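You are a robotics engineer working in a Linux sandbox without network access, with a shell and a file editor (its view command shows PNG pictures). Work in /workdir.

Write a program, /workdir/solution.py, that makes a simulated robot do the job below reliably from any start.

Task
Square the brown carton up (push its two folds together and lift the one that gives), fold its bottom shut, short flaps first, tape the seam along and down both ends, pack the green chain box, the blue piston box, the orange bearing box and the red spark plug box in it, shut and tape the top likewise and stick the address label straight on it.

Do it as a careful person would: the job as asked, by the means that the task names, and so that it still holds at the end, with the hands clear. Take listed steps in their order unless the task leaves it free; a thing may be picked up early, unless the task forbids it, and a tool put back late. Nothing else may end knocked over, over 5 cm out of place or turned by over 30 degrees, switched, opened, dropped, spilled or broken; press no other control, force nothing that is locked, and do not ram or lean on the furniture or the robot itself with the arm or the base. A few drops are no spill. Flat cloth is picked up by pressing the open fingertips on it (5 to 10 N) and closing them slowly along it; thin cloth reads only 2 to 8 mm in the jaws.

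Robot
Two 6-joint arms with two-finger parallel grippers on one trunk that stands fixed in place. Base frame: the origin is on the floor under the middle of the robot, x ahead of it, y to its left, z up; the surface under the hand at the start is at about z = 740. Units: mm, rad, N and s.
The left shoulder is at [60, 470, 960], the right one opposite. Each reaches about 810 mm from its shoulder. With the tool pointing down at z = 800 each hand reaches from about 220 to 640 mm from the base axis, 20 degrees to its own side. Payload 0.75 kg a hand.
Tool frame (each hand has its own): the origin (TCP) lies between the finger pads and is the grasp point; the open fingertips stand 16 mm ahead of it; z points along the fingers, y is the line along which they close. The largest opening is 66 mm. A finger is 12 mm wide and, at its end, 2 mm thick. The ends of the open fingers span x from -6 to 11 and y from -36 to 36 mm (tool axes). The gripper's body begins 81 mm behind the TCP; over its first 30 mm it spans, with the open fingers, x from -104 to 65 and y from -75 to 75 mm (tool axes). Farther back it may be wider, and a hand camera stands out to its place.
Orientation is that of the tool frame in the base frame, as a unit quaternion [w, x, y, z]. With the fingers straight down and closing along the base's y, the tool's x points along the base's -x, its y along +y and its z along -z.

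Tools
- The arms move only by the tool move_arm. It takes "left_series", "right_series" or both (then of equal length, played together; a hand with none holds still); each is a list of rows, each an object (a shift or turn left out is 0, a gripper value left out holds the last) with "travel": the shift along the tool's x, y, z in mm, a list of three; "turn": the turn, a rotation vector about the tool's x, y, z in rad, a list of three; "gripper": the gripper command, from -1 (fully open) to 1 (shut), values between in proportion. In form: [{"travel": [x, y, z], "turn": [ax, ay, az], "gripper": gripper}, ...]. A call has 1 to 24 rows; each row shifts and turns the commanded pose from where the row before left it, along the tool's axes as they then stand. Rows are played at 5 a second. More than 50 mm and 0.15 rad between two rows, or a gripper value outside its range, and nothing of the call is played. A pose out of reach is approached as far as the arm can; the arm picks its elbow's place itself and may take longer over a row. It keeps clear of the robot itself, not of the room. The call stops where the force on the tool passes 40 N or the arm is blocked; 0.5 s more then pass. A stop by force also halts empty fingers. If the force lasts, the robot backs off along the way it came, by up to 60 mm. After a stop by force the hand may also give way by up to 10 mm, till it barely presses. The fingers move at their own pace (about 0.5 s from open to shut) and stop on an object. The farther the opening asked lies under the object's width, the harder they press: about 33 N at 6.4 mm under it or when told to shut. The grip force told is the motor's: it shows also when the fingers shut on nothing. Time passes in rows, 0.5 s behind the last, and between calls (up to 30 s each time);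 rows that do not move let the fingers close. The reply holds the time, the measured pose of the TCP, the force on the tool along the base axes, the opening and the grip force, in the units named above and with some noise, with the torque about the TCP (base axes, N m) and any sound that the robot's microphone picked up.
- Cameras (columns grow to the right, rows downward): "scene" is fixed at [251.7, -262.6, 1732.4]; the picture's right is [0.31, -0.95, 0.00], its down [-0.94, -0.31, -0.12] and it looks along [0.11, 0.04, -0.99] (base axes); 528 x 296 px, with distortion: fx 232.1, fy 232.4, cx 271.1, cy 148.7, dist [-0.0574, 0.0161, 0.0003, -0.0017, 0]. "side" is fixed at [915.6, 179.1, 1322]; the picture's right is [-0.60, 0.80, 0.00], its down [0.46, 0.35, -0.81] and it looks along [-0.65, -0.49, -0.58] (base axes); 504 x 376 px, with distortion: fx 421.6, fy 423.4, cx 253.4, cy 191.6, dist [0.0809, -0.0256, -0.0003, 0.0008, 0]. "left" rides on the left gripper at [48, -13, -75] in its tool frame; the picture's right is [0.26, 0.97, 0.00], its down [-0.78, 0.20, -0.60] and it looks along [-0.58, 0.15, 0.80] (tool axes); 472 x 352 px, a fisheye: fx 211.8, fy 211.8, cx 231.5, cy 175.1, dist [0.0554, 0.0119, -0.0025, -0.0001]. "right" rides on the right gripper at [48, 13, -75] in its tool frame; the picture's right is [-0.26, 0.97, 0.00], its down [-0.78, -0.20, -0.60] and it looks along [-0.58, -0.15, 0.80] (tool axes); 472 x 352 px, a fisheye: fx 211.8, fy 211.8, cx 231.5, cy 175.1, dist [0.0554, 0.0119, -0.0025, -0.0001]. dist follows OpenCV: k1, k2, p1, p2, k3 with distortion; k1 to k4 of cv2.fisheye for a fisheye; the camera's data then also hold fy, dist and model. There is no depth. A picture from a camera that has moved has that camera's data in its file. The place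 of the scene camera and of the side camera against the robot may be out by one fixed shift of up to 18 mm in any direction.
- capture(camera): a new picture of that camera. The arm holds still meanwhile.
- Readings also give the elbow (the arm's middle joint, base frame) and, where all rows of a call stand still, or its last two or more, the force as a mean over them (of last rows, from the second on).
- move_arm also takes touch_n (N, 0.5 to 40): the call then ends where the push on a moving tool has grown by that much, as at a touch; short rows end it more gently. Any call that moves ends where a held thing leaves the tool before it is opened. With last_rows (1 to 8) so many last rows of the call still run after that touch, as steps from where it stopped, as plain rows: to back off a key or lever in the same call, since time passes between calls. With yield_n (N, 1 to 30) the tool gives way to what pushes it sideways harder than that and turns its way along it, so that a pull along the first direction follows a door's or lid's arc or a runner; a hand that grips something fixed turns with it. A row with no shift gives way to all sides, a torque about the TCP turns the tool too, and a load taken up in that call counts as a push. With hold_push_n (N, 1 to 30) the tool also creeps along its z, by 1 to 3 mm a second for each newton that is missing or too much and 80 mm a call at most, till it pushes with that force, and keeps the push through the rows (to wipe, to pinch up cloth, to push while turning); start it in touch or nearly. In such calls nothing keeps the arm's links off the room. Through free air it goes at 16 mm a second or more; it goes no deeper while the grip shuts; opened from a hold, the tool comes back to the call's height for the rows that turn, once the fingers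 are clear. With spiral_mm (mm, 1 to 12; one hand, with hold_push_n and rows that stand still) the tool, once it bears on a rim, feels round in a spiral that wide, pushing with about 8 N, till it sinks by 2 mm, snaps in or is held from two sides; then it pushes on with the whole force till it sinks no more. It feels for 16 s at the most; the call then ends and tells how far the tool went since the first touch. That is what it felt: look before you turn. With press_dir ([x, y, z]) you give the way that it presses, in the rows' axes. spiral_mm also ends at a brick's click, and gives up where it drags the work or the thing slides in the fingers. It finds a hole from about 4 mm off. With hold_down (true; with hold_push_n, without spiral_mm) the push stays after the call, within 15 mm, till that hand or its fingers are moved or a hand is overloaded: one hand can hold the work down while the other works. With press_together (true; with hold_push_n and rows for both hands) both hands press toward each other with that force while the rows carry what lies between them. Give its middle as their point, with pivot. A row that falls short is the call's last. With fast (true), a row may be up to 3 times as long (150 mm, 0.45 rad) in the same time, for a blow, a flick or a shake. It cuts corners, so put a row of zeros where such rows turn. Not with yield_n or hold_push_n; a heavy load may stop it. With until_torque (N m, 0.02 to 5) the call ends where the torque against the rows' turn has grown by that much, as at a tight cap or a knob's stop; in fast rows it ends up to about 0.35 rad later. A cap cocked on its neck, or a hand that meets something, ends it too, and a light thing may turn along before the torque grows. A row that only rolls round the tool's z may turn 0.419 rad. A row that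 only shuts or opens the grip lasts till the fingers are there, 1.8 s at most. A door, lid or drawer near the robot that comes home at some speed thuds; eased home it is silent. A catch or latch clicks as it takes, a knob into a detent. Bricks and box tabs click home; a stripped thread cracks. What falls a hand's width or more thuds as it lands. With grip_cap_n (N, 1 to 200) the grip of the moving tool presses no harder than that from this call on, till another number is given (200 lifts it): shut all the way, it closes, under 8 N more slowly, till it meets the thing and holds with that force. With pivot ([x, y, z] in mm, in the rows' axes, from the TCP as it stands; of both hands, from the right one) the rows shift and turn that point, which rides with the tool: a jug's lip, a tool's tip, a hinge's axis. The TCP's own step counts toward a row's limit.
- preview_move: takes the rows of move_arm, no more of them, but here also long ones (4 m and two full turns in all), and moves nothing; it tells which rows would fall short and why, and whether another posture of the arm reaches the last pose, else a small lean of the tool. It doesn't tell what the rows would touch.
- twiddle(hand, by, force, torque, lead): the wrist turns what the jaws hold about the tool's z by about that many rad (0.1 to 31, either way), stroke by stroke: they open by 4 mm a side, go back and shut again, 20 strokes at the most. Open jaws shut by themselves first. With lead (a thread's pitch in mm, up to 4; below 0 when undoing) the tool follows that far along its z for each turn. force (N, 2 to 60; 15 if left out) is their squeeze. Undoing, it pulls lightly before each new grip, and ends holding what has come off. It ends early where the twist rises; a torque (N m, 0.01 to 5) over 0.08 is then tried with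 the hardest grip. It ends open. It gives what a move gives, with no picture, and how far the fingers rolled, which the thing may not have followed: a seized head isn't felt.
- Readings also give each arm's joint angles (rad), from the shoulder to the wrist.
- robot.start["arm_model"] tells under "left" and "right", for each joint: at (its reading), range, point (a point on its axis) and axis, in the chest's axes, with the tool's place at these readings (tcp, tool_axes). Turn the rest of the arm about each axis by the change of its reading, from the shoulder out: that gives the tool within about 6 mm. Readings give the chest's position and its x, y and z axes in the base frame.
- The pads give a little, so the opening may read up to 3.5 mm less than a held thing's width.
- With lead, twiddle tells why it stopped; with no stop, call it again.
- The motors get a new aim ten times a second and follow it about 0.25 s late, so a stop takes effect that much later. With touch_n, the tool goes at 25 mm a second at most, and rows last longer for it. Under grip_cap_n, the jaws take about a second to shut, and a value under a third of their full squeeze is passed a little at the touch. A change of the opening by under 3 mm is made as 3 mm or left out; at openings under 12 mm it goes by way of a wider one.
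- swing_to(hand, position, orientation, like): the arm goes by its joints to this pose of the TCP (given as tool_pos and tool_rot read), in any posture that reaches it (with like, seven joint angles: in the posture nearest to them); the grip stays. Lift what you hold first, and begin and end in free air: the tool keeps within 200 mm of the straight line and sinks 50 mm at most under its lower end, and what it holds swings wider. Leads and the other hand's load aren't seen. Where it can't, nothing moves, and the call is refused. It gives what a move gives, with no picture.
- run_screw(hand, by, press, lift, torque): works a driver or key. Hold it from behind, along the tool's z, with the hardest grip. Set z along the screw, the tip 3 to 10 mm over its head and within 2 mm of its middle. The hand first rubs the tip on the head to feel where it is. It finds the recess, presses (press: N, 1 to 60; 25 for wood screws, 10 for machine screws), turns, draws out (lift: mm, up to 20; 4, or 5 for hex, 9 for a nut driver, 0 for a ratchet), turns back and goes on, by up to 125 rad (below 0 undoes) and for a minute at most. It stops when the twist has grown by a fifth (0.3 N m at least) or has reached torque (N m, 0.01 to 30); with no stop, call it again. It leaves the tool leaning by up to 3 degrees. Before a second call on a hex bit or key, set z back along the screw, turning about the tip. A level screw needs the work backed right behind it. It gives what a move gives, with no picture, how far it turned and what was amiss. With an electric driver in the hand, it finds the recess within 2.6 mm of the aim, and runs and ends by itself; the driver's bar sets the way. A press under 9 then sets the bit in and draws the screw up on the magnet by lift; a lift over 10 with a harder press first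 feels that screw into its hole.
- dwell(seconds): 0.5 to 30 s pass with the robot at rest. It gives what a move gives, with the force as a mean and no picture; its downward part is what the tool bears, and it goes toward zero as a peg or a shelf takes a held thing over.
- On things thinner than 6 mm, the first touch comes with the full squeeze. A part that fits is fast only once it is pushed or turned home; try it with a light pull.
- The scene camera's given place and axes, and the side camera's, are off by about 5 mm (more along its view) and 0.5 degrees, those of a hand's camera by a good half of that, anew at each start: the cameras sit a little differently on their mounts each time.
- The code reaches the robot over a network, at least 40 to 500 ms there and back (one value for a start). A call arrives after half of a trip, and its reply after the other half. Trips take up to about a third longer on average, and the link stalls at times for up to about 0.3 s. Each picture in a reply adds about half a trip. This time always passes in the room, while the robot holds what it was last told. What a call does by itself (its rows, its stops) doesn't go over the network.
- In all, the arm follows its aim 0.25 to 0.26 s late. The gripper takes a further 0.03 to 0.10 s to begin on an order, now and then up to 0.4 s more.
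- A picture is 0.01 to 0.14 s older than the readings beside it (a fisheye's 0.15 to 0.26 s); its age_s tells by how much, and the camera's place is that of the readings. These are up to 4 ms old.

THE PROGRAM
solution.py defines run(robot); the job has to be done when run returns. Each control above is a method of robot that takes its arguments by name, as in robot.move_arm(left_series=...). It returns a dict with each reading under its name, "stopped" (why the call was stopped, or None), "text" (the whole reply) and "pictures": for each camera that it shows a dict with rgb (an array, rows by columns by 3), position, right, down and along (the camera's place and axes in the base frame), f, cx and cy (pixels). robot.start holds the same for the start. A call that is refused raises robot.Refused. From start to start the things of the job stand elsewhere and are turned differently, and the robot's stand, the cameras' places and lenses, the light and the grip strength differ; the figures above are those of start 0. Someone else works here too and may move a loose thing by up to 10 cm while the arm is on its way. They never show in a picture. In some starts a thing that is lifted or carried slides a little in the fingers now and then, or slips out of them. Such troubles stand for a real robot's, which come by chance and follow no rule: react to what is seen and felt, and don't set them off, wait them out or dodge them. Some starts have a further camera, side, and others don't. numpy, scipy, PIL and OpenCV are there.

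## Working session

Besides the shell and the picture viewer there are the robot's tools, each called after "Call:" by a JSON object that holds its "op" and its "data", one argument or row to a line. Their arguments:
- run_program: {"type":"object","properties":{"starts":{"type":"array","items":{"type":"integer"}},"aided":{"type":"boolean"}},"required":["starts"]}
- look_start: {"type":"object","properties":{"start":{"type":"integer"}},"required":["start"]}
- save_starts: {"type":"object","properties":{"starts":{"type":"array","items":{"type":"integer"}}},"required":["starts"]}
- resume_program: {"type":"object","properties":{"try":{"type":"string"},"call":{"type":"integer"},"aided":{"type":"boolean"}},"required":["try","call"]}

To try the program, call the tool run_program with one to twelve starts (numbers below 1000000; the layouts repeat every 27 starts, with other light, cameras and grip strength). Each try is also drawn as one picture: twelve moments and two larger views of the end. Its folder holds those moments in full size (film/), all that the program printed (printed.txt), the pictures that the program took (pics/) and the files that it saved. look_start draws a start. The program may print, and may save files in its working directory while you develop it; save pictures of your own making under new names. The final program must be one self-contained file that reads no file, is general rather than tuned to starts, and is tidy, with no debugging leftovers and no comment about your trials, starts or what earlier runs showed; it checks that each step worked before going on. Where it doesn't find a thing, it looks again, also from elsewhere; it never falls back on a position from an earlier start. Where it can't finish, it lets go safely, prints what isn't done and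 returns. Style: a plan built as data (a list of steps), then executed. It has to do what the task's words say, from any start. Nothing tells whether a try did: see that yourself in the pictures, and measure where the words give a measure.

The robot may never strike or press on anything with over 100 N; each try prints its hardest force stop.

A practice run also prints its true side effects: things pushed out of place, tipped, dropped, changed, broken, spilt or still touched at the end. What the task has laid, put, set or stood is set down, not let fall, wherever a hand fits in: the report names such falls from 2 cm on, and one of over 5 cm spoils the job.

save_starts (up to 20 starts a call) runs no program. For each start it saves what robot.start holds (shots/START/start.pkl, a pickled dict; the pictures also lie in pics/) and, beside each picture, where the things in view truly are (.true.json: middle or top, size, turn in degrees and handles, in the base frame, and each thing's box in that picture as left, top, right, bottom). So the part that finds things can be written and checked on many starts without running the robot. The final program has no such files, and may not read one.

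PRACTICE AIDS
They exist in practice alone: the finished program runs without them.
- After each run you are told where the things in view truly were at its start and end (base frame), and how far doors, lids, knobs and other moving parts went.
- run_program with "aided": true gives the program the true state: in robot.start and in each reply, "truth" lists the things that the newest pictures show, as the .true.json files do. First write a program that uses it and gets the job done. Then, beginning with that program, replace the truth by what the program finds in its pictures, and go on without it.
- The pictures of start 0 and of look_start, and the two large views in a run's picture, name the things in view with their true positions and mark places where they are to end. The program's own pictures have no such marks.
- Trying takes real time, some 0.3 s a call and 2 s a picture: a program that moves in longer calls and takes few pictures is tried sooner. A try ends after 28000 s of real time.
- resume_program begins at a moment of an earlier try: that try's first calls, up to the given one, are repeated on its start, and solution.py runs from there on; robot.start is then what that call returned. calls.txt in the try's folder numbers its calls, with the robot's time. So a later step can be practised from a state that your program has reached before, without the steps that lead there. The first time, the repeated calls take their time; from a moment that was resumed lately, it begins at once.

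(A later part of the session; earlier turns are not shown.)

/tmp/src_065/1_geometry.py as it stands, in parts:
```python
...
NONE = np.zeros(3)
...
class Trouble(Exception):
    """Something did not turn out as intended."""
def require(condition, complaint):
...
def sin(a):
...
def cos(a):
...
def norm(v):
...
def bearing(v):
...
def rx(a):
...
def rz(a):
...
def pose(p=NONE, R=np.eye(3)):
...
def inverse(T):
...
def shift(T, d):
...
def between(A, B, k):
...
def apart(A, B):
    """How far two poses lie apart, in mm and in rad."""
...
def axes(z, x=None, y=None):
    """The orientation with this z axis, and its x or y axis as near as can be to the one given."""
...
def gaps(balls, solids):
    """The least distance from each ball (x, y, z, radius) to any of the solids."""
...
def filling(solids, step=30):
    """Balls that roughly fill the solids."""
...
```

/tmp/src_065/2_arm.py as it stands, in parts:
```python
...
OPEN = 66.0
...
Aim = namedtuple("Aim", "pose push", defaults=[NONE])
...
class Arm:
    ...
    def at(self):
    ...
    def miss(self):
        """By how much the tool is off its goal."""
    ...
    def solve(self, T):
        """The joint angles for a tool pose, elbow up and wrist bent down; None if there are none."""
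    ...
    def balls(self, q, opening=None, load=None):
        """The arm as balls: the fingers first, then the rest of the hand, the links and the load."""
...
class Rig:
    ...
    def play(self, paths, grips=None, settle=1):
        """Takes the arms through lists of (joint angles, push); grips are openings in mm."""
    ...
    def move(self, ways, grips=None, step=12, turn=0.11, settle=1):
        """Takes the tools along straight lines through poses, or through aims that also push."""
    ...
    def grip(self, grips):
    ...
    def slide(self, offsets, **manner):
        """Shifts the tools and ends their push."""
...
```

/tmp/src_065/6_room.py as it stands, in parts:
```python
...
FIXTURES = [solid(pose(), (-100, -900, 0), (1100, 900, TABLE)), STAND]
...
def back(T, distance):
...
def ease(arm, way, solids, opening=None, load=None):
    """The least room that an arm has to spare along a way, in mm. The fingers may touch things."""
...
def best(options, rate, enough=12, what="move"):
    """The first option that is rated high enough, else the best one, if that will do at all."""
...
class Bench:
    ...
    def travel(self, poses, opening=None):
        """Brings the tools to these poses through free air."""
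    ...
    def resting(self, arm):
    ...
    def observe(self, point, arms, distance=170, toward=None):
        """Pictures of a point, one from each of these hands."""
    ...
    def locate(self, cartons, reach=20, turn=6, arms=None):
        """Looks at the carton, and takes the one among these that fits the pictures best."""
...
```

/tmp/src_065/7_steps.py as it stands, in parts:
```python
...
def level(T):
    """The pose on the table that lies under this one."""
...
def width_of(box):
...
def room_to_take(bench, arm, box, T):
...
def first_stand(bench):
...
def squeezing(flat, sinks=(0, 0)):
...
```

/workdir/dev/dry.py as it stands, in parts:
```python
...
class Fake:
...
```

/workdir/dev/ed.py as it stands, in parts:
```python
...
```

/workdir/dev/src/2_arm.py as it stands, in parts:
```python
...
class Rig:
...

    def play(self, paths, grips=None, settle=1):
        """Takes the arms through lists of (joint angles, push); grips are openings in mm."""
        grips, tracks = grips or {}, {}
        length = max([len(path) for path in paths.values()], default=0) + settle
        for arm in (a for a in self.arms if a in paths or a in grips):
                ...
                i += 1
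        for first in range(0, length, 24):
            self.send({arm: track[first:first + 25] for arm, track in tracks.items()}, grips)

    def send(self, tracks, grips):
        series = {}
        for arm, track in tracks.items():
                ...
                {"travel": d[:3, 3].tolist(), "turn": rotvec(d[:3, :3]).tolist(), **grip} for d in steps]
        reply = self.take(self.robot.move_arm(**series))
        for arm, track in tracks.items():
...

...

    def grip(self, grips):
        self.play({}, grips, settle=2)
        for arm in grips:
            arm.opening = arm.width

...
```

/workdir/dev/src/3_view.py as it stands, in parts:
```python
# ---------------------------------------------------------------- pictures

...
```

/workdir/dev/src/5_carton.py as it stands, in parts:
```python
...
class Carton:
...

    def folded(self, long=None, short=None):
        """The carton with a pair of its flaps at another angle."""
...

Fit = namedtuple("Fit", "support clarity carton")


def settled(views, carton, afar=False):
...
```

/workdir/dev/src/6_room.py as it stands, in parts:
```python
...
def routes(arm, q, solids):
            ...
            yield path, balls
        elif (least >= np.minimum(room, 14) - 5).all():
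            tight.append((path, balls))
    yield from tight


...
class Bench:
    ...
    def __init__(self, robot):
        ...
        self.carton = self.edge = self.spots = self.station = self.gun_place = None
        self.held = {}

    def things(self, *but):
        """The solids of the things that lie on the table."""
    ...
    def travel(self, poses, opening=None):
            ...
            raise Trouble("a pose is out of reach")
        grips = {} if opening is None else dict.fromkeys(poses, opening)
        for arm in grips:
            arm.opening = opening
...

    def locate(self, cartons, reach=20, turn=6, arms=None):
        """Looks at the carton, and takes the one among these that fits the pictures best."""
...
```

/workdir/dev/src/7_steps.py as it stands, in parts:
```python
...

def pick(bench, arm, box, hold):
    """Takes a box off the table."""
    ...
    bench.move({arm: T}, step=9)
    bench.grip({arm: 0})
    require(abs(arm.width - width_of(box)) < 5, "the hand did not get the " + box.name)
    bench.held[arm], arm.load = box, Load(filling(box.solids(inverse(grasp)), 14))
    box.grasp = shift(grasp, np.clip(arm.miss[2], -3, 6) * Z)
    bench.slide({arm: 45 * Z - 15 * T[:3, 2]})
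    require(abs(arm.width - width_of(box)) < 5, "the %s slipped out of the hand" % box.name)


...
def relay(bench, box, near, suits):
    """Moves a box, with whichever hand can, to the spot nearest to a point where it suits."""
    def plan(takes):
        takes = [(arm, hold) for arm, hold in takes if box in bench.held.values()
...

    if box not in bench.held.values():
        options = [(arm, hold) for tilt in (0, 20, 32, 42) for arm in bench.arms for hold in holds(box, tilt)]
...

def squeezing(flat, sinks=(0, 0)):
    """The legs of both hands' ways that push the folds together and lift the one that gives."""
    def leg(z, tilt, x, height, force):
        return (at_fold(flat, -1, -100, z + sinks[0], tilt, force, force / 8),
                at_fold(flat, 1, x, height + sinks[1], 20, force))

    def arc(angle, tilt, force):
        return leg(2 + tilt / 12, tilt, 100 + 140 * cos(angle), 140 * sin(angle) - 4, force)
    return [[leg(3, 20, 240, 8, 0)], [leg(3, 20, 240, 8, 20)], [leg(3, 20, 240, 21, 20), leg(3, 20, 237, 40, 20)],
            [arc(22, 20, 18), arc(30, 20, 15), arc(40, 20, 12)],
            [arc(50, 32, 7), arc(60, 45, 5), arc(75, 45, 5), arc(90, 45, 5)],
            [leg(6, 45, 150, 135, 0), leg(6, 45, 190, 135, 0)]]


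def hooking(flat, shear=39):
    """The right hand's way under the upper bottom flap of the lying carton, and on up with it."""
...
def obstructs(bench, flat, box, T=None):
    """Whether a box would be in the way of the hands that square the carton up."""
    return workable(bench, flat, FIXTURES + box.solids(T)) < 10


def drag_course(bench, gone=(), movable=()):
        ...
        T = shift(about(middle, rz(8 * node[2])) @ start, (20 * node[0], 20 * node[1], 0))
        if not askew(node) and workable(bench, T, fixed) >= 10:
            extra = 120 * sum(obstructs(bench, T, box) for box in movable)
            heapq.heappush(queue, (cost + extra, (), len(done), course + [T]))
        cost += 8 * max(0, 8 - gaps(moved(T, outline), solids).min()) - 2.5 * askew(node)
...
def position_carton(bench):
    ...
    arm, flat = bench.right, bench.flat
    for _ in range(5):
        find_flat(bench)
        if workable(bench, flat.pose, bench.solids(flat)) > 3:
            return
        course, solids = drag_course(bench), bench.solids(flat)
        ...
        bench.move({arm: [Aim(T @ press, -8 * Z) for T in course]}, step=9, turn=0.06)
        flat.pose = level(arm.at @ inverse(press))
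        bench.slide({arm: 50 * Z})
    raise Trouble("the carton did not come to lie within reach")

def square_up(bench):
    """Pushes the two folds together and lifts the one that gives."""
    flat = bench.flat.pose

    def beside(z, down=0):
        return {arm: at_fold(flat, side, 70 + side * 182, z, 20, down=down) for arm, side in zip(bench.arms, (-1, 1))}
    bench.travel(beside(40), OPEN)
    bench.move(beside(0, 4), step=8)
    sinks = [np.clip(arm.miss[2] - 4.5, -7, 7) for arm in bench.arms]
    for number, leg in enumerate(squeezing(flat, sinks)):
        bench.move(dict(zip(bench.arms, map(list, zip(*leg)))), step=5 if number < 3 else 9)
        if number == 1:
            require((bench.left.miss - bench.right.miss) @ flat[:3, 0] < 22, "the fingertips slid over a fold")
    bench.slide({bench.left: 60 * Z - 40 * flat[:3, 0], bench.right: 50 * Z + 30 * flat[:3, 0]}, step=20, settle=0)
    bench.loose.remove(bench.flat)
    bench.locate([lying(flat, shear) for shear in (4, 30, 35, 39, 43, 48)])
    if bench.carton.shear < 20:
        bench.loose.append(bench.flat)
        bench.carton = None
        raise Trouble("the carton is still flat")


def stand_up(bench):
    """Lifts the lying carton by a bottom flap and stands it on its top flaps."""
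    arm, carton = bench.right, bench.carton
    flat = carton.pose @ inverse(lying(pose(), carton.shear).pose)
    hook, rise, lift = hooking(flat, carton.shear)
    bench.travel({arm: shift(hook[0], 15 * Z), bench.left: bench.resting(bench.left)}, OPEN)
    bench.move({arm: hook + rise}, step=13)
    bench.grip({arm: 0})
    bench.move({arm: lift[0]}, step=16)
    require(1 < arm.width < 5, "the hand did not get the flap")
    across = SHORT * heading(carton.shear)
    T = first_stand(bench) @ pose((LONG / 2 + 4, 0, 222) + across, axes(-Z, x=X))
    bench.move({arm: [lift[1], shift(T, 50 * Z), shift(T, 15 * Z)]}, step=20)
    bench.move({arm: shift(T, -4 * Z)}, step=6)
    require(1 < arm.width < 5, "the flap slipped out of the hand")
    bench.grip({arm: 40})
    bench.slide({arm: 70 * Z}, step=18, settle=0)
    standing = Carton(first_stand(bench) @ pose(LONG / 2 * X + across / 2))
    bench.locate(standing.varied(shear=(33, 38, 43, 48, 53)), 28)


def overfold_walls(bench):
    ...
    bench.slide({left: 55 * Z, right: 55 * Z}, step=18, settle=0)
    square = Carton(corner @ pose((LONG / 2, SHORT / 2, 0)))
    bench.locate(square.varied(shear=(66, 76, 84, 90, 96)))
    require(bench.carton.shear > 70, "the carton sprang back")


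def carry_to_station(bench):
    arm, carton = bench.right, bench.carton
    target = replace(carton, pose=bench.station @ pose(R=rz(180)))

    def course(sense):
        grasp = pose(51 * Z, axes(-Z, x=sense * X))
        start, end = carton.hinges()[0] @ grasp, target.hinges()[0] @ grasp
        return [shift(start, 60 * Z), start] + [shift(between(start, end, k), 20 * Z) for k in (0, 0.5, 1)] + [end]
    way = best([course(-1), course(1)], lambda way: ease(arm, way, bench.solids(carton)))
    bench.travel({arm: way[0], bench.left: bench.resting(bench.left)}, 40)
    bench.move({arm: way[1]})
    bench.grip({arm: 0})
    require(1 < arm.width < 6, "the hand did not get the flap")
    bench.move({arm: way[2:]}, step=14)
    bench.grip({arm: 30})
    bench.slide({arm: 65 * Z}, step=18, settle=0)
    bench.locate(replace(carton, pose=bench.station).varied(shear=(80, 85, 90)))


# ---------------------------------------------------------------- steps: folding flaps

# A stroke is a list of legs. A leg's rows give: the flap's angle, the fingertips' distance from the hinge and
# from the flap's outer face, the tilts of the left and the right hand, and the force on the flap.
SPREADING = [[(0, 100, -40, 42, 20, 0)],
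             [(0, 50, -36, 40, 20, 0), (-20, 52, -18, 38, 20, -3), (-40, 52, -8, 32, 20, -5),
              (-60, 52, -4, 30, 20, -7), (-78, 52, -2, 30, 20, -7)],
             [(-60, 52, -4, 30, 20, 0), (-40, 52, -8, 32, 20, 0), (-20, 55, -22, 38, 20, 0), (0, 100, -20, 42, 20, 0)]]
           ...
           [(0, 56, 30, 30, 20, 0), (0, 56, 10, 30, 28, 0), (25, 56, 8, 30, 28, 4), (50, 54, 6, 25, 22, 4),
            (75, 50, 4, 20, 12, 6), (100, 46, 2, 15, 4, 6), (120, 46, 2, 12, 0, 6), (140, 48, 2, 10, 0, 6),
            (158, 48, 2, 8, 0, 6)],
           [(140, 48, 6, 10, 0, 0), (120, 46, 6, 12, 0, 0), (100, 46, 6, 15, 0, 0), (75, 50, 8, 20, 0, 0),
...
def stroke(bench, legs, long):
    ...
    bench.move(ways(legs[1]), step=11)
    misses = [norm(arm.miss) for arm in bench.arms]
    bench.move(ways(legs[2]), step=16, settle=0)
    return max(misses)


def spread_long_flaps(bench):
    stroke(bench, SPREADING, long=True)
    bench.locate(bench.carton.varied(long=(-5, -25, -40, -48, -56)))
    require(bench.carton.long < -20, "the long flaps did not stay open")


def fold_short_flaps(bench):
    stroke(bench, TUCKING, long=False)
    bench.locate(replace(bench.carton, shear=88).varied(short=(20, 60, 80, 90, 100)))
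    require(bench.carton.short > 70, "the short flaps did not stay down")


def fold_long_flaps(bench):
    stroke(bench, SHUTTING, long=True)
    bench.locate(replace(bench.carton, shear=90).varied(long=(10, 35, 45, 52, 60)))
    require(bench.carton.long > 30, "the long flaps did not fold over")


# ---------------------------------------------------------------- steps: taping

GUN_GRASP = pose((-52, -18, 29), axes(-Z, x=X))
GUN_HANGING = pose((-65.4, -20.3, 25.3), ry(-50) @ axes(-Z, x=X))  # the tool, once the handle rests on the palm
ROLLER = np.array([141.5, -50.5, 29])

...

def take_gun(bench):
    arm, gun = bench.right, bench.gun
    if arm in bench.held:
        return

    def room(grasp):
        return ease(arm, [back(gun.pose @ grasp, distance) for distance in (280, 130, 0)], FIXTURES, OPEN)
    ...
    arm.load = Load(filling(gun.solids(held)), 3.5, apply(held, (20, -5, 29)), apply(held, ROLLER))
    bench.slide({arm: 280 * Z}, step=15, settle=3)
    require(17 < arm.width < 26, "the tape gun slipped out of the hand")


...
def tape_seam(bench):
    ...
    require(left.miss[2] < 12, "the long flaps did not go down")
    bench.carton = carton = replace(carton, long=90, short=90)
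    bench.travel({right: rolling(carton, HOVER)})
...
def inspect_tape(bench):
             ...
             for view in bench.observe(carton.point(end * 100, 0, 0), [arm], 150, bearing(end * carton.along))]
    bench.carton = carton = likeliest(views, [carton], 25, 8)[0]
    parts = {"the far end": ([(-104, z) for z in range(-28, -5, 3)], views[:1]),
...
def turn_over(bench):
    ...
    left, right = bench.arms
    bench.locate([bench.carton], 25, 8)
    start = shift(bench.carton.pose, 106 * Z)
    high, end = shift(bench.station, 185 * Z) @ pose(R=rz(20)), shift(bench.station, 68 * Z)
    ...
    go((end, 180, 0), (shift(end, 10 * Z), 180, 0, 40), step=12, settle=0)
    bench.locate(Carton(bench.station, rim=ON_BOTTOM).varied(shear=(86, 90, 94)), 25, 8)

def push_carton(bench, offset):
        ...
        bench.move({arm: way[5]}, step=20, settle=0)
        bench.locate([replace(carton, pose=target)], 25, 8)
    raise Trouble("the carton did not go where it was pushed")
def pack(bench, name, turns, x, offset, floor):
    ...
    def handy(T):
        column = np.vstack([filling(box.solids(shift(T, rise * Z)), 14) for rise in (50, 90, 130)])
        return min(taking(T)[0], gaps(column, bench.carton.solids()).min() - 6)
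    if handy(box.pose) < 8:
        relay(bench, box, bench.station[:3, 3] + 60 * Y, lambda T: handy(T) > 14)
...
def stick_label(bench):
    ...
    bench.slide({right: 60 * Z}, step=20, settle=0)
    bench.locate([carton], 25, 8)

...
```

```bash
cd /workdir; dev/sum 065 | cut -c1-200; for s in 63 70; do echo $s; sed -n '/== clear/,$p' runs/065_start$s/log.txt | cut -c1-140 | head -24; done
```

```text
065_start54 (L0) end #74 150s clear a place to work (4 min) | k []
  #25 56s [clear a place to work (2 m] !! ('the hand did not get the orange bearing box') 
  #48 108s [clear a place to work (2 m] !! ('a move ended early (stopped in row 4 (left hand): the force on the tool passed its limit at 40 N (the readings are from after
  #55 118s [clear a place to work (2 m] Could not back off: there is no free way for the arm.
  #59 124s [clear a place to work (2 m] Could not back off: there is no free way for the arm.
  #63 130s [clear a place to work (2 m] Could not back off: there is no free way for the arm.
  #69 145s [clear a place to work (4 m] !! ('there is no free way for the arm') 
  #72 147s [clear a place to work (4 m] Could not back off: give rows for one hand, or as many for the one as for the other.
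  #73 148s [clear a place to work (4 m] Could not back off: give rows for one hand, or as many for the one as for the other.
  #74 150s [clear a place to work (4 m] Could not back off: give rows for one hand, or as many for the one as for the other.
065_start55 (L1) end #120 226s carry it to the work place (6 min) | k [0.37, 0.39, 0.4]
  #88 175s [carry it to the work place] !! ('the hand did not get the flap') 
  #101 196s [carry it to the work place] !! ('the hand did not get the flap') 
  #114 217s [carry it to the work place] !! ('the hand did not get the flap') 
065_start57 (L3) end #136 292s fold the bottom short flaps (8 min) | k [0.31, 0.37, 0.39]
  #112 260s [fold the bottom short flap] !! ('the short flaps did not stay down') 
  #121 275s [fold the bottom short flap] !! ('there is no room or reach to fold the flaps') 
  #129 286s [fold the bottom short flap] !! ('there is no room or reach to fold the flaps') 
065_start60 (L6) end #186 379s tape the bottom seam (10 min) | k [0.35, 0.37, 0.37]
  #137 294s [tape the bottom seam (8 mi] !! ("the tape gun's roller is not to be seen") 
  #153 317s [tape the bottom seam (9 mi] !! ("the tape gun's roller is not to be seen") 
  #170 343s [tape the bottom seam (10 m] !! ('a pose is out of reach') 
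065_start63 (L9) end #62 146s bring the flat carton within reach (4 min) | k []
  #33 70s [bring the flat carton with] !! ('there is no place to square the carton up') 
  #43 98s [bring the flat carton with] !! ('there is no place to square the carton up') 
  #53 124s [bring the flat carton with] !! ('there is no place to square the carton up') 
065_start67 (L13) end #182 432s tape the bottom seam (11 min) | k [0.34, 0.36, 0.41]
  #137 338s [tape the bottom seam (8 mi] !! ("the tape gun's roller is not to be seen") 
  #154 369s [tape the bottom seam (10 m] !! ('a pose is out of reach') 
  #167 392s [tape the bottom seam (11 m] !! ('a pose is out of reach') 
065_start70 (L16) end #84 201s bring the flat carton within reach (5 min) | k []
  #55 126s [bring the flat carton with] !! ('there is no place to square the carton up') 
  #65 152s [bring the flat carton with] !! ('there is no place to square the carton up') 
  #75 179s [bring the flat carton with] !! ('there is no place to square the carton up') 
065_start74 (L20) end #119 246s square the carton up (6 min) | k []
  #66 142s [square the carton up (4 mi] !! ('a move ended early (stopped in row 10 (right hand): the arm was blocked (hand on something outside); the commanded pose is no
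  #92 196s [square the carton up (5 mi] !! ('a move ended early (stopped in row 11 (right hand): the arm was blocked (hand on something outside); the commanded pose is no
  #112 235s [square the carton up (6 mi] !! ('a move ended early (stopped in row 12 (right hand): the arm was blocked (hand on something outside); the commanded pose is no
63
== clear a place to work (2 min)
#21 50s L [520  67 839] e[ 0 -4  1] w65.9
   find red spark plug box True 1.28 [507.  20.] 74 err [ 9.9 -1.1] -0.9
#23 52s L [516  42 786] e[ 2 -1  0] w46.0
#24 54s L [509  18 750] e[ 2 -2  1] w46.0
#25 55s L [510  18 749] e[ 3 -2  1] w23.0
#26 57s L [505  28 792] e[ -4   1 -14] w23.0
#27 60s L [452  60 790] e[ 2  0 -4] w23.0
#28 62s L [451  59 752] e[ 1 -1  2] w23.0
#29 64s L [453  58 752] e[ 3 -2  3] w46.0
#30 65s L [426  86 808] e[ 1 -1  0] w46.0
   T#31 pic14 BB:0 BT:0 BW:178 FB:0 FT:0 LB:0 LT:0 LW:2 | carton [315, -97, 742] y-75.0 t0 | inside [272, -108, 813] y-75.0 tNone
   -> resume at 32
== bring the flat carton within reach (2 min)
#33 70s L [303 -74 894] e[ 3 -1  1] w65.9 R [ 300 -245  906] e[3 0 3] w65.9
   find flat carton True 0.94 [ 325. -100.] -76 err [ 9.7 -2.6] -1.5
!! TROUBLE Trouble('there is no place to square the carton up') ['position_carton:course, solids = drag_course(bench), bench.solids(']
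   T#36 pic17 BB:0 BT:0 BW:178 FB:0 FT:0 LB:0 LT:0 LW:2 | carton [315, -97, 742] y-75.0 t0 | inside [272, -108, 813] y-75.0 tNone
Could not bring the flat carton within reach: there is no place to square the carton up.
#38 85s L [303 -75 895] e[ 0 -1  1] w65.9 R [ 300 -244  907] e[0 1 1] w65.9
#39 86s L [303 -75 895] e[1 0 0] w65.9 R [ 301 -245  907] e[1 0 1] w65.9
#40 88s L [304 -76 977] e[ 1 -2 -7] w65.9
#41 90s R [ 299 -246  995] e[-1 -1  0] w65.9
#42 95s L [ 320  328 1024] e[ 0 -2  0] w65.9 R [ 320 -330 1024] e[0 0 0] w65.9
70
== clear a place to work (2 min)
#21 49s L [389 121 853] e[ 2 -2  3] w66.1
   find red spark plug box True 1.39 [388. 124.] 166 err [3.6 0.3] -0.7
#23 50s L [390 120 794] e[ 3 -4  4] w46.0
#24 52s L [390 121 749] e[ 2 -3  4] w46.0
#25 53s L [389 120 749] e[ 1 -4  4] w22.8
#26 55s L [387 121 803] e[ 0 -3 -2] w22.8
#27 57s L [350 175 792] e[ 0 -5 -1] w22.8
#28 59s L [351 176 750] e[ 1 -4  1] w22.8
#29 60s L [351 176 750] e[ 1 -4  1] w46.0
#30 62s L [350 176 818] e[ 1 -4 -1] w46.0
#31 80s L [433  36 861] e[ 1 -1  0] w65.7
   find blue piston box True 1.64 [433.  39.] 37 err [4.5 0.6] -0.5
#33 82s L [433  35 804] e[ 1 -3  3] w65.7
#34 84s L [434  35 759] e[ 2 -3  3] w65.7
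#35 85s L [434  35 758] e[ 2 -3  2] w53.2
#36 86s L [432  38 807] e[ 0 -1 -9] w53.2
#37 90s L [468  76 796] e[-2 -4 -6] w53.2
#38 91s L [470  76 758] e[ 0 -4  0] w53.2
#39 93s L [470  76 758] e[ 0 -4  0] w66.1
#40 94s L [470  76 826] e[ 1 -4 -2] w66.1
#41 102s L [ 319  329 1025] e[-1 -1  1] w66.1 R [471 -93 832] e[1 1 2] w66.1
#42 103s L [ 319  329 1025] e[-1 -1  1] w66.1 R [466 -90 829] e[1 1 1] w66.1
   find orange bearing box True 1.21 [531. -60.] 23 err [ 6.2 -0.3] -2.4
```

```bash
cd /workdir; sed -n '/== clear/,$p' runs/065_start54/log.txt | cut -c1-150 | head -42
```

```text
== clear a place to work (2 min)
#21 51s L [404   1 849] e[ 2  3 -1] w66.0
   find orange bearing box True 1.38 [398.  -1.] -3 err [-2.8  0.8] -1.0
#23 53s L [402   3 789] e[ 3  4 -1] w66.0
#24 55s L [401   4 744] e[ 2  5 -1] w65.7
#25 56s L [401   2 743] e[ 3  3 -2] w0.0
!! TROUBLE Trouble('the hand did not get the orange bearing box') ['clear_station:relay(bench, box, box.place + 60 * Y - 30 * X,', 'relay:pick(bench, 
   T#26 pic14 BT:0 BW:178 FT:0 LB:0 LT:0 LW:2 RT:0 | inside [237, -288, 813] y-72.0 tNone
Could not clear a place to work: the hand did not get the orange bearing box.
#28 58s L [402   3 743] e[0 0 0] w0.0 R [ 459 -223  972] e[0 0 0] w66.0
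#29 59s L [402   8 743] e[1 5 0] w18.9 R [ 459 -223  972] e[0 0 0] w66.0
#30 61s L [404   6 826] e[ 3  4 -7] w20.0
#31 63s R [ 460 -223 1062] e[1 0 0] w66.0
#32 69s L [ 329  320 1025] e[-1  1  1] w65.9 R [ 321 -329 1025] e[1 1 1] w66.0
#33 70s L [ 320  332 1025] e[0 2 1] w65.9 R [ 321 -329 1025] e[1 1 1] w66.0
== clear a place to work (2 min)
#34 79s L [406  12 862] e[ 2  2 -1] w65.9
#35 80s L [402   2 849] e[ 3  3 -1] w65.9
   find orange bearing box False 0.00  
#37 87s L [ 330  318 1026] e[0 0 2] w65.9 R [ 320 -329 1025] e[0 1 1] w66.0
#38 91s L [ 321  330 1027] e[0 0 3] w65.9 R [291 -26 922] e[ 4 -1 -1] w66.0
#40 95s R [405 -90 936] e[0 1 1] w66.0
   find orange bearing box True 0.96 [437.  79.] -0 err [ 1.5 -0.1] 1.0
#42 99s L [440  81 851] e[3 2 1] w65.9
   find orange bearing box True 1.38 [437.  78.] -3 err [ 2.  -0.9] -1.7
#44 101s L [439  81 792] e[2 3 2] w65.9
#45 103s L [432  70 751] e[-5 -8  6] w65.9
#46 105s L [436  78 744] e[-1  0 -1] w45.1
#47 107s L [436  81 795] e[ -1   3 -10] w45.1
#48 108s L [437  71 784] e[0 0 0] w45.1 R [ 391 -148  960] e[0 0 0] w66.0 stopped in row 4 (left hand): the force on the tool passed its limit at 40 N
!! TROUBLE Trouble('a move ended early (stopped in row 4 (left hand): the force on the tool passed its limit at 40 N (the readings are from after the 
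   T#49 pic20 BT:0 BW:178 FB:0 FT:0 LB:0 LT:0 LW:2 | carton [280, -274, 742] y-72.0 t0 | inside [237, -288, 813] y-72.0 tNone
Could not clear a place to work: a move ended early (stopped in row 4 (left hand): the force on the tool passed its limit at 40 N (the readings are fr
#51 110s L [439  71 789] e[2 0 5] w45.1 R [ 393 -147  961] e[2 1 1] w66.0
#52 111s R [ 393 -147  961] e[2 1 1] w66.0
#53 113s L [439  71 879] e[ 2 -1  5] w45.1
#54 115s R [ 393 -144 1045] e[ 2  4 -5] w66.0
#55 118s R [ 324 -324 1025] e[4 5 1] w66.0
Could not back off: there is no free way for the arm.
#56 119s L [442  71 889] e[2 1 7] w45.1 R [ 325 -323 1025] e[1 2 0] w66.0
#57 120s R [ 326 -322 1026] e[2 2 0] w66.0
#58 122s L [422  94 979] e[2 1 7] w45.1
```

```bash
cd /workdir; cat > /tmp/v.py <<'E'
from off import *
b=bench_of('065_start54')
d=b.d
ims=[]
for n in (42,43,49,50):
    ps=[p for p in d['pics'] if p['n']==n]
    if ps: ims.append(np.asarray(ps[0]['pic']['rgb'])); print(n,ps[0]['cam'])
for t in b.loose: print(t.name,t.place.round(),round(t.turn))
for p in d['pics']:
    if p['n'] in (43,49): print({k:(np.round(v.get('centre',v.get('top'))),v.get('yaw')) for k,v in p['truth'].items() if 'carton' not in k})
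util.show(ims) if hasattr(util,'show') else 0
E
cat dev/util.py | head -40; dev/py /tmp/v.py
```

```text
import pickle, json, numpy as np, cv2
from PIL import Image
def load(n): return pickle.load(open(f'/workdir/shots/{n}/start.pkl','rb'))
def truth(n):
    import glob
    d={}
    for f in glob.glob(f'/workdir/shots/{n}/pics/*.true.json'):
        for t in json.load(open(f))['things']: d.setdefault(t['name'],t)
    return d
def save(name,img,s=1):
    if s!=1: img=cv2.resize(img,None,fx=s,fy=s,interpolation=cv2.INTER_CUBIC)
    Image.fromarray(img).save('/workdir/v/'+name+'.png')
def grid(imgs,cols):
    h=max(i.shape[0] for i in imgs); w=max(i.shape[1] for i in imgs)
    rows=(len(imgs)+cols-1)//cols
    G=np.zeros((rows*h,cols*w,3),np.uint8)
    for k,i in enumerate(imgs):
        G[k//cols*h:k//cols*h+i.shape[0],k%cols*w:k%cols*w+i.shape[1]]=i
    return G
import glob,sys
def last(): return sorted(glob.glob('/workdir/runs/*'))[-1]
def dump(run=None): return pickle.load(open((run or last())+'/dump.pkl','rb'))
def show(name='a',cols=3,s=1,sel=None,run=None,cam=None,crop=None,flip=False):
    P=dump(run)['pics']; idx=[i for i in (range(len(P)) if sel is None else sel) if cam is None or P[i]['cam'] in cam]
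    ims=[]
    for i in idx:
        im=P[i]['pic']['rgb'].copy()
        if flip and P[i]['cam'] in ('left','right'): im=im[::-1,::-1].copy()
        if crop: im=im[crop[1]:crop[3],crop[0]:crop[2]].copy()
        if s!=1: im=cv2.resize(im,None,fx=s,fy=s,interpolation=cv2.INTER_CUBIC if s>1 else cv2.INTER_AREA)
        cv2.putText(im,'%d %s'%(i,P[i]['name']),(3,14),0,0.5,(255,255,0),1); ims.append(im)
    save(name,grid(ims,cols))
43 left
49 scene
50 side
tape gun [ 433. -550.  740.] 18
address label [507.  70. 740.] 5
flat carton [ 279. -277.  740.] -71
green chain box [245. -30. 740.] 119
blue piston box [466. -80. 740.] 4
orange bearing box [437.  78. 740.] -3
red spark plug box [345.  85. 740.] 144
{'green chain box': (array([245., -29., 751.]), -61.0), 'blue piston box': (array([466., -80., 761.]), 96.0), 'orange bearing box': (array([435.,  79., 750.]), -91.0), 'red spark plug box': (array([345.,  84., 752.]), 143.0), 'address label': (array([507.,  70., 815.]), -85.0), 'label feeder': (array([533.,  72., 777.]), -85.0), 'white linen tray': (array([335., 360., 760.]), -90.0)}
{'green chain box': (array([245., -29., 751.]), -61.0), 'blue piston box': (array([466., -80., 761.]), 96.0), 'orange bearing box': (array([440.,  71., 790.]), -102.0), 'red spark plug box': (array([345.,  84., 752.]), 143.0), 'address label': (array([508.,  58., 815.]), -78.0), 'label feeder': (array([534.,  63., 777.]), -78.0), 'white linen tray': (array([335., 360., 760.]), -90.0)}Traceback (most recent call last):
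  File "/tmp/v.py", line 11, in <module>
    util.show(ims) if hasattr(util,'show') else 0
    ~~~~~~~~~^^^^^
  File "/workdir/dev/util.py", line 32, in show
    save(name,grid(ims,cols))
    ~~~~^^^^^^^^^^^^^^^^^^^^^
  File "/workdir/dev/util.py", line 12, in save
    Image.fromarray(img).save('/workdir/v/'+name+'.png')
                              ~~~~~~~~~~~~~^~~~~
TypeError: can only concatenate str (not "list") to str
```

```bash
cd /workdir; cat > /tmp/e1.py <<'E'
from ed import F
a=F(2)
a.rep('''    def play(self, paths, grips=None, settle=1):
        """Takes the arms through lists of (joint angles, push); grips are openings in mm."""
        grips, tracks = grips or {}, {}
''','''    def play(self, paths, grips=None, settle=1, **options):
        """Takes the arms through lists of (joint angles, push); grips are openings in mm."""
        grips, tracks = grips or {}, {}
''')
a.rep('''        for first in range(0, length, 24):
            self.send({arm: track[first:first + 25] for arm, track in tracks.items()}, grips)

    def send(self, tracks, grips):
''','''        for first in range(0, length if tracks else 0, 24):
            self.send({arm: track[first:first + 25] for arm, track in tracks.items()}, grips, options)

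    def send(self, tracks, grips, options):
''')
a.rep("self.robot.move_arm(**series))","self.robot.move_arm(**series, **options))")
a.rep('''    def grip(self, grips):
        self.play({}, grips, settle=2)
''','''    def grip(self, grips, **options):
        self.play({}, grips, settle=2, **options)
''')

r=F(6)
r.rep('''        elif (least >= np.minimum(room, 14) - 5).all():
            tight.append((path, balls))
    yield from tight
''','''        elif (least >= np.minimum(room, 8) - 8).all():
            tight.append((max((np.minimum(room, 14) - least).max(), 5), path, balls))
    yield from (way[1:] for way in sorted(tight, key=lambda way: way[0]))
''')
r.rep('''        self.held = {}
''','''        self.held = {}
        self.retry = 0  # how often the present step has failed before
''')
r.rep('''        grips = {} if opening is None else dict.fromkeys(poses, opening)
''','''        grips = {arm: opening for arm in poses if opening is not None and arm not in self.held}
''')
r.cut('    def locate(',None,'''    def locate(self, *guesses):
        """Looks at the carton, and fits its place and shape to the pictures. The first guess is the likeliest."""
        self.carton = guesses[0]
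        for distance in (205, 280, 205):
            middle = np.mean([hinge[:3, 3] for hinge in self.carton.hinges()], 0)
            views = self.observe(middle + 12 * Z, self.arms[::-1], distance)
            placing = self.carton.pose @ inverse(guesses[0].pose)
            fit = likeliest(views, [replace(guess, pose=placing @ guess.pose) for guess in guesses])
            if fit.clarity > CLEAR:
                near, self.carton = apart(fit.carton.pose, self.carton.pose)[0] < 45, fit.carton
                if near:
                    return views
        raise Trouble("the carton is not to be seen as it should be")
''')
c=F(5)
c.rep('''Fit = namedtuple("Fit", "support clarity carton")
''','''Fit = namedtuple("Fit", "support clarity carton")
CLEAR = 0.11  # the clarity of a fit that can be trusted
''')
c.rep('''    def folded(self''','''    def facing(self, along):
        """The same carton, its frame turned so that x points roughly this way."""
        if self.along @ along > 0:
            return self
        return replace(self, pose=self.pose @ pose(R=rz(180)), flaps=self.flaps[2:] + self.flaps[:2])

    def folded(self''')
c.s=c.s.rstrip('\n')+'\n\n\n'; open(c.p,'w').write(c.s)
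r.s=r.s.rstrip('\n')+'\n\n\n'; open(r.p,'w').write(r.s)

s=F(7)
# boxes
s.rep('''    bench.slide({arm: 45 * Z - 15 * T[:3, 2]})
    require(abs(arm.width - width_of(box)) < 5, "the %s slipped out of the hand" % box.name)
''','''    exits = [shift(back(T, 15), 45 * Z + 20 * aside) for aside in (NONE, X, Y, -X, -Y)]
    exits = [T for T in exits if arm.solve(T) is not None] or [T]
    bench.move({arm: max(exits, key=lambda T: min(gaps(arm.balls(arm.solve(T)), bench.solids()[1:]).min(), 14))})
    require(abs(arm.width - width_of(box)) < 5, "the %s slipped out of the hand" % box.name)
''')
s.cut('    def plan(takes):','    if box not in bench.held.values():','''    def placing(takes):
        solids = bench.solids(box)[1:]
        spots = bench.spots[gaps(np.pad(bench.spots + 15 * Z, ((0, 0), (0, 1))), solids) > width_of(box) / 2 + 14]
        for spot in spots[np.argsort(norm(spots - near))]:
            for (arm, hold), swing in product(takes, (0, -30, 30, -70, 70)):
                lean = bearing(-hold[:3, 2] if hold[2, 2] > -0.99 else hold[:3, 0])
                place = on_table(*spot[:2], bearing(arm.shoulder - spot) + swing - lean)
                if (room_above(box, place, solids) > 16
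                        and room_to_take(bench, arm, box, place @ hold) > 12 and suits(place)):
                    return arm, hold, place

    def plan(takes):
        rooms = [99 if box in bench.held.values() else room_to_take(bench, arm, box, box.pose @ hold)
                 for arm, hold in takes]
        for low, high in ((14, 999), (7, 14), (0, 7)):
            fitting = [take for take, room in zip(takes, rooms) if low < room <= high]
            found = fitting and placing(fitting)
            if found:
                return found
        raise Trouble("there is no place for the " + box.name)

''')
s.rep('''def pick(bench''','''def room_above(box, T, solids):
    """How much room a box has at T, and on its way up from there."""
    return gaps(np.vstack([filling(box.solids(shift(T, rise * Z)), 14) for rise in (0, 45, 90, 130)]), solids).min()


def pick(bench''')
s.rep('''        column = np.vstack([filling(box.solids(shift(T, rise * Z)), 14) for rise in (50, 90, 130)])
        return min(taking(T)[0], gaps(column, bench.carton.solids()).min() - 6)
''','''        return min(taking(T)[0], room_above(box, T, bench.carton.solids()) - 6)
''')
# dragging
s.rep('''        if not askew(node) and workable(bench, T, fixed) >= 10:
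            extra = 120 * sum(obstructs(bench, T, box) for box in movable)
''','''        room = -99 if askew(node) else workable(bench, T, fixed)
        if room >= 4:
            extra = 120 * sum(obstructs(bench, T, box) for box in movable) + 20 * max(0, 13 - room)
''')
s.rep('''    return workable(bench, flat, FIXTURES + box.solids(T)) < 10
''','''    return workable(bench, flat, FIXTURES + box.solids(T)) < min(13, workable(bench, flat, FIXTURES))
''')
s.rep('''        flat.pose = level(arm.at @ inverse(press))
''','''        bench.move({arm: Aim(shift(arm.goal, -arm.miss * [1, 1, 0]), -8 * Z)})
        flat.pose = level(arm.at @ inverse(press))
''')
s.rep('''    for _ in range(5):
        find_flat(bench)
        if workable(bench, flat.pose, bench.solids(flat)) > 3:
''','''    for enough in (6, 3, 2, 1, 0):
        find_flat(bench)
        if workable(bench, flat.pose, bench.solids(flat)) > enough:
''')
# squaring
s.cut('def squeezing(','def hooking(','''def squeezing(flat, sinks=(0, 0)):
    """The legs of both hands' ways: to the folds, push, lift the one that gives, swing it up, and let it back."""
    def leg(z, tilt, x, height, force):
        return (at_fold(flat, -1, -100, z + sinks[0], tilt, force, force / 8),
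                at_fold(flat, 1, x, height + sinks[1], 20, force))

    def arc(angle, tilt, force):
        return leg(2 + tilt / 12, tilt, 100 + 140 * cos(angle), 140 * sin(angle) - 4, force)
    return [[leg(3, 20, 240, 8, 0)], [leg(3, 20, 240, 8, 19)],
            [leg(3, 20, 240, 21, 19), leg(3, 20, 237, 40, 19), arc(22, 20, 18), arc(30, 20, 15), arc(40, 20, 12)],
            [arc(50, 32, 7), arc(60, 45, 5), arc(75, 45, 5), arc(90, 45, 5)],
            [leg(6, 45, 150, 135, 0), leg(6, 45, 190, 135, 0)]]


''')
s.cut('def square_up(','def stand_up(','''def square_up(bench):
    """Pushes the two folds together and lifts the one that gives, which must be met at half its height."""
    left, right = bench.arms
    flat = bench.flat.pose

    def beside(z, down=0):
        return {arm: at_fold(flat, side, 70 + side * 182, z, 20, down=down) for arm, side in zip(bench.arms, (-1, 1))}

    def follow(leg, step):
        bench.move(dict(zip(bench.arms, map(list, zip(*leg)))), step=step)
        return (right.miss - left.miss) @ flat[:3, 0]
    bench.travel(beside(40), OPEN)
    bench.move(beside(0, 4), step=8)
    wanted = right.at[2, 3] + (3, 4.5, 2, 3)[bench.retry % 4]
    sinks = [np.clip(arm.miss[2] - 4.5, -7, 7) for arm in bench.arms]
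    for _ in range(5):
        follow(squeezing(flat, sinks)[0], 5)
        if right.at[2, 3] > wanted - 0.7:
            break
        sinks[1] += min(wanted - right.at[2, 3], 2.5)
    _, push, lift, swing, let_back = squeezing(flat, sinks)
    require(follow(push, 5) > -22, "the fingertips slid over a fold")
    if follow(lift, 6) > 10:
        follow(lift[::-1] + push, 9)
        raise Trouble("the carton rose without opening")
    follow(swing, 9)
    follow(let_back, 9)
    bench.slide({left: 60 * Z - 40 * flat[:3, 0], right: 50 * Z + 30 * flat[:3, 0]}, step=20, settle=0)
    bench.loose.remove(bench.flat)
    try:
        bench.locate(*[lying(flat, shear) for shear in (39, 35, 43, 30, 48, 4)])
        require(bench.carton.shear > 20, "the carton is still flat")
    except Trouble:
        bench.loose.append(bench.flat)
        bench.carton = None
        raise


''')
s.rep('''    standing = Carton(first_stand(bench) @ pose(LONG / 2 * X + across / 2))
    bench.locate(standing.varied(shear=(33, 38, 43, 48, 53)), 28)
''','''    bench.locate(Carton(first_stand(bench) @ pose(LONG / 2 * X + across / 2), carton.shear + 3))
''')
s.rep('''    square = Carton(corner @ pose((LONG / 2, SHORT / 2, 0)))
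    bench.locate(square.varied(shear=(66, 76, 84, 90, 96)))
    require(bench.carton.shear > 70, "the carton sprang back")
''','''    bench.locate(Carton(corner @ pose((LONG / 2, SHORT / 2, 0)), 85))
    require(bench.carton.shear > 75, "the carton sprang back")
''')
s.cut('def carry_to_station(','# ------------------------------------','''def carry_to_station(bench):
    """Takes the open carton by a long flap and sets it at the work place, unless it stands there."""
    arm, carton = bench.right, bench.carton.facing(bench.station[:3, 0])
    target, lift = replace(carton, pose=bench.station), 20 if carton.rim == ON_FLAPS else 3
    far, turn = apart(carton.pose, target.pose)
    if far < 15 and turn < 0.1 or min(carton.long) > 80:
        return

    def course(i, sense):
        grasp = pose(R=rx(-carton.flaps[i])) @ pose(51 * Z, axes(-Z, x=sense * X))
        start, end = carton.hinges()[i] @ grasp, target.hinges()[i] @ grasp
        carrying = [shift(between(start, end, k), lift * Z) for k in (0, 0.5, 1)]
        return [back(start, 60), start, *carrying, end, back(end, 65)]
    way = best([course(i, sense) for i in (2, 0) for sense in (-1, 1)],
               lambda way: ease(arm, way, bench.solids(bench.carton)), what="carry the carton")
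    bench.travel({arm: way[0], bench.left: bench.resting(bench.left)}, 40)
    bench.move({arm: way[1]})
    bench.grip({arm: 0})
    require(1 < arm.width < 6, "the hand did not get the flap")
    bench.move({arm: way[2:-1]}, step=14)
    bench.grip({arm: 30})
    bench.move({arm: way[-1]}, step=18, settle=0)
    bench.locate(target)


''')
s.rep("(140, 48, 2, 10, 0, 6),\n            (158, 48, 2, 8, 0, 6)],","(140, 48, 2, 10, 0, 7),\n            (165, 48, 2, 5, 0, 9)],")
s.rep('''    misses = [norm(arm.miss) for arm in bench.arms]
    bench.move(ways(legs[2]), step=16, settle=0)
    return max(misses)
''','''    bench.move(ways(legs[2]), step=16, settle=0)
''')
s.cut('def spread_long_flaps(','# ------------------------------------','''def spread_long_flaps(bench):
    carton = bench.carton
    if max(carton.long) > -28:
        stroke(bench, SPREADING, long=True)
        bench.locate(carton.folded(long=-42), carton)
    require(max(bench.carton.long) < -20, "the long flaps did not stay open")


def fold_short_flaps(bench):
    carton = replace(bench.carton, shear=88)
    stroke(bench, TUCKING, long=False)
    bench.locate(carton.folded(short=89), carton)
    require(min(bench.carton.short) > 76, "the short flaps did not stay down")


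def fold_long_flaps(bench):
    carton = replace(bench.carton, shear=90)
    stroke(bench, SHUTTING, long=True)
    bench.locate(carton.folded(long=47), carton)
    require(min(bench.carton.long) > 30, "the long flaps did not fold over")


''')
# gun
s.rep('''    arm, gun = bench.right, bench.gun
    if arm in bench.held:
        return

''','''    """Lifts the gun in a light grip, so that it swings nose down until its handle rests on the palm."""
    arm, gun = bench.right, bench.gun

''')
s.rep('''    bench.grip({arm: 0})
    require(17 < arm.width < 26, "the hand did not get the tape gun")
''','''    bench.grip({arm: 0}, grip_cap_n=12)
    require(17 < arm.width < 26, "the hand did not get the tape gun")
''')
s.rep('''    bench.slide({arm: 280 * Z}, step=15, settle=3)
''','''    bench.slide({arm: 280 * Z}, step=15, settle=3)
    bench.grip({arm: 0}, grip_cap_n=200)
''')
s.rep("bench.carton = carton = replace(carton, long=90, short=90)","bench.carton = carton = carton.folded(90, 90)")
s.rep('''    take_gun(bench)
    places''','''    if arm not in bench.held:
        take_gun(bench)
    places''')
s.rep("likeliest(views, [carton], 25, 8)[0]","likeliest(views, [carton]).carton")
s.rep("    bench.locate([bench.carton], 25, 8)\n    start =","    bench.locate(bench.carton)\n    start =")
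s.rep("bench.locate(Carton(bench.station, rim=ON_BOTTOM).varied(shear=(86, 90, 94)), 25, 8)","bench.locate(Carton(bench.station, rim=ON_BOTTOM))")
s.rep("bench.locate([replace(carton, pose=target)], 25, 8)","bench.locate(replace(carton, pose=target))")
s.rep("bench.locate([bench.carton], 25, 8)\n    carton = bench.carton","bench.locate(bench.carton)\n    carton = bench.carton")
s.rep("bench.locate([carton], 25, 8)","bench.locate(carton)")
E
dev/py /tmp/e1.py; grep -n "varied\|25, 8" dev/src/*.py
```

```text
dev/src/7_steps.py:775:        bench.locate([bench.carton], 25, 8, [arm for arm in bench.arms[::-1] if arm not in bench.held])
```

```bash
cd /workdir; grep -h -o -E "stopped in row.*" runs/0[56]*/log.txt | sed -E 's/row [0-9]+/row N/' | cut -c1-150 | sort | uniq -c | sort -rn | head; grep -h -o -E "heard:.*" runs/0[56]*/log.txt | cut -c1-60 | sed -E 's/(rip,? ?)+/rip /' | sort | uniq -c | sort -rn | head -8; sed -n '/== stick/,$p' runs/059_start19/log.txt | cut -c1-130 | head -40
```

```text
      7 stopped in row N (left hand): the force on the tool passed its limit at 40 N (the readings are from after the stop); the commanded pose is now the mea
      3 stopped in row N (right hand): the arm was blocked (hand on something outside); the commanded pose is now the measured one).
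      3 stopped in row N (right hand): the arm was blocked (hand on something outside); the commanded pose is now the measured one)') ['square_up:bench.move(d
      3 stopped in row N (right hand): the arm was blocked (hand on something outside); the commanded pose is now the measured one
      2 stopped in row N (right hand): the force on the tool passed its limit at 47 N (the readings are from after the stop); the commanded pose is now the me
      1 stopped in row N (right hand): the held thing left the tool; the commanded pose is now the measured one)') ['return_gun:bench.travel({arm: shift(lower
      1 stopped in row N (right hand): the held thing left the tool; the commanded pose is now the measured one
      1 stopped in row N (left hand): the held thing left the tool; the commanded pose is now the measured one)') ['tape_seam:bench.travel({left: aside(-100, 
      1 stopped in row N (left hand): the held thing left the tool; the commanded pose is now the measured one
     37 heard: rip 
      7 heard: snap
      3 heard: snap, rip 
      2 heard: rip snap, rip
      1 heard: rip snap, rip, rip
      1 heard: rip snap
== stick the address label on (7 min)
#384 998s L [341 -27 989] e[ 1 -1  3] w65.7 R [ 329 -156 1002] e[-1 -2  0] w66.0
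   locate [ 387. -113.  740.] y151 shear 90 short 90 long 90 k0.45 0.2s err [-1. -3.  2.] -0.2
   T#386 pic24 BT:90 BW:91 FT:90 LT:90 LW:88 RB:89 RT:90 RW:88 | carton [353, -173, 792] y151.0 t90 | address [550, 220, 815] y-90
#387 1005s L [437 213 855] e[ 2 -4  1] w65.7
   find address label True 1.68 [562. 206.] -2 err [ 12.1 -13.7] -1.7
#389 1008s L [448 207 856] e[ 2 -3  2] w65.7
   find address label True 1.79 [559. 209.] -1 err [  9.5 -11.1] -0.8
#391 1010s L [473 204 816] e[ 1 -6  4] w24.3
#392 1013s L [523 203 810] e[ 1 -6  1] w24.3
#393 1014s L [525 203 818] e[ 4 -6  8] w6.6
#394 1020s L [433 209 943] e[ 1 -2 -1] w0.3
#395 1022s L [432 209 958] e[ 1 -2 -1] w0.3
#396 1025s L [361 -97 922] e[ 4 -2  1] w0.3
#397 1028s L [ 360 -100  853] e[ 4 -5  7] w0.3
#398 1032s R [ 416 -128  897] e[-2  2  1] w45.0
#399 1035s R [ 418 -127  849] e[0 3 3] p[ 0  0 -8] w45.0
#400 1037s L [ 363 -102  860] e[ 6 -6 13] w11.1
#401 1039s L [332 -78 857] e[10 -2  4] w11.4
#402 1041s L [291 -59 929] e[ 4 -3 -3] w12.3
#403 1046s L [ 321  328 1024] e[ 1 -2  0] w66.0
#404 1049s R [ 428 -137  848] e[-2  0  1] p[ 0  0 -8] w44.4
#405 1052s R [ 399 -120  848] e[-2  0  2] p[ 0  0 -8] w43.8
#406 1055s R [ 377 -109  849] e[-1 -1  3] p[ 0  0 -8] w44.4
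#407 1057s R [360 -99 848] e[-1 -1  2] p[ 0  0 -8] w44.4
#408 1060s R [345 -89 849] e[-1  0  3] p[ 0  0 -8] w44.4
#409 1062s R [346 -89 901] e[ 1  0 -5] w45.0
   T#410 pic27 BT:90 BW:91 FT:90 LT:90 LW:88 RT:90 RW:88 | carton [354, -174, 792] y151.0 t90 | address [392, -104, 845] y-122.0 t
   -> resume at 411
== take the hands clear (9 min)
#412 1067s L [ 320  330 1024] e[0 0 0] w66.0 R [ 319 -331 1024] e[-1 -1  0] w66.0
   T#413 pic28 BT:90 BW:91 FT:90 LT:90 LW:88 RT:90 RW:88 | carton [354, -174, 792] y151.0 t90
   -> resume at 414
```

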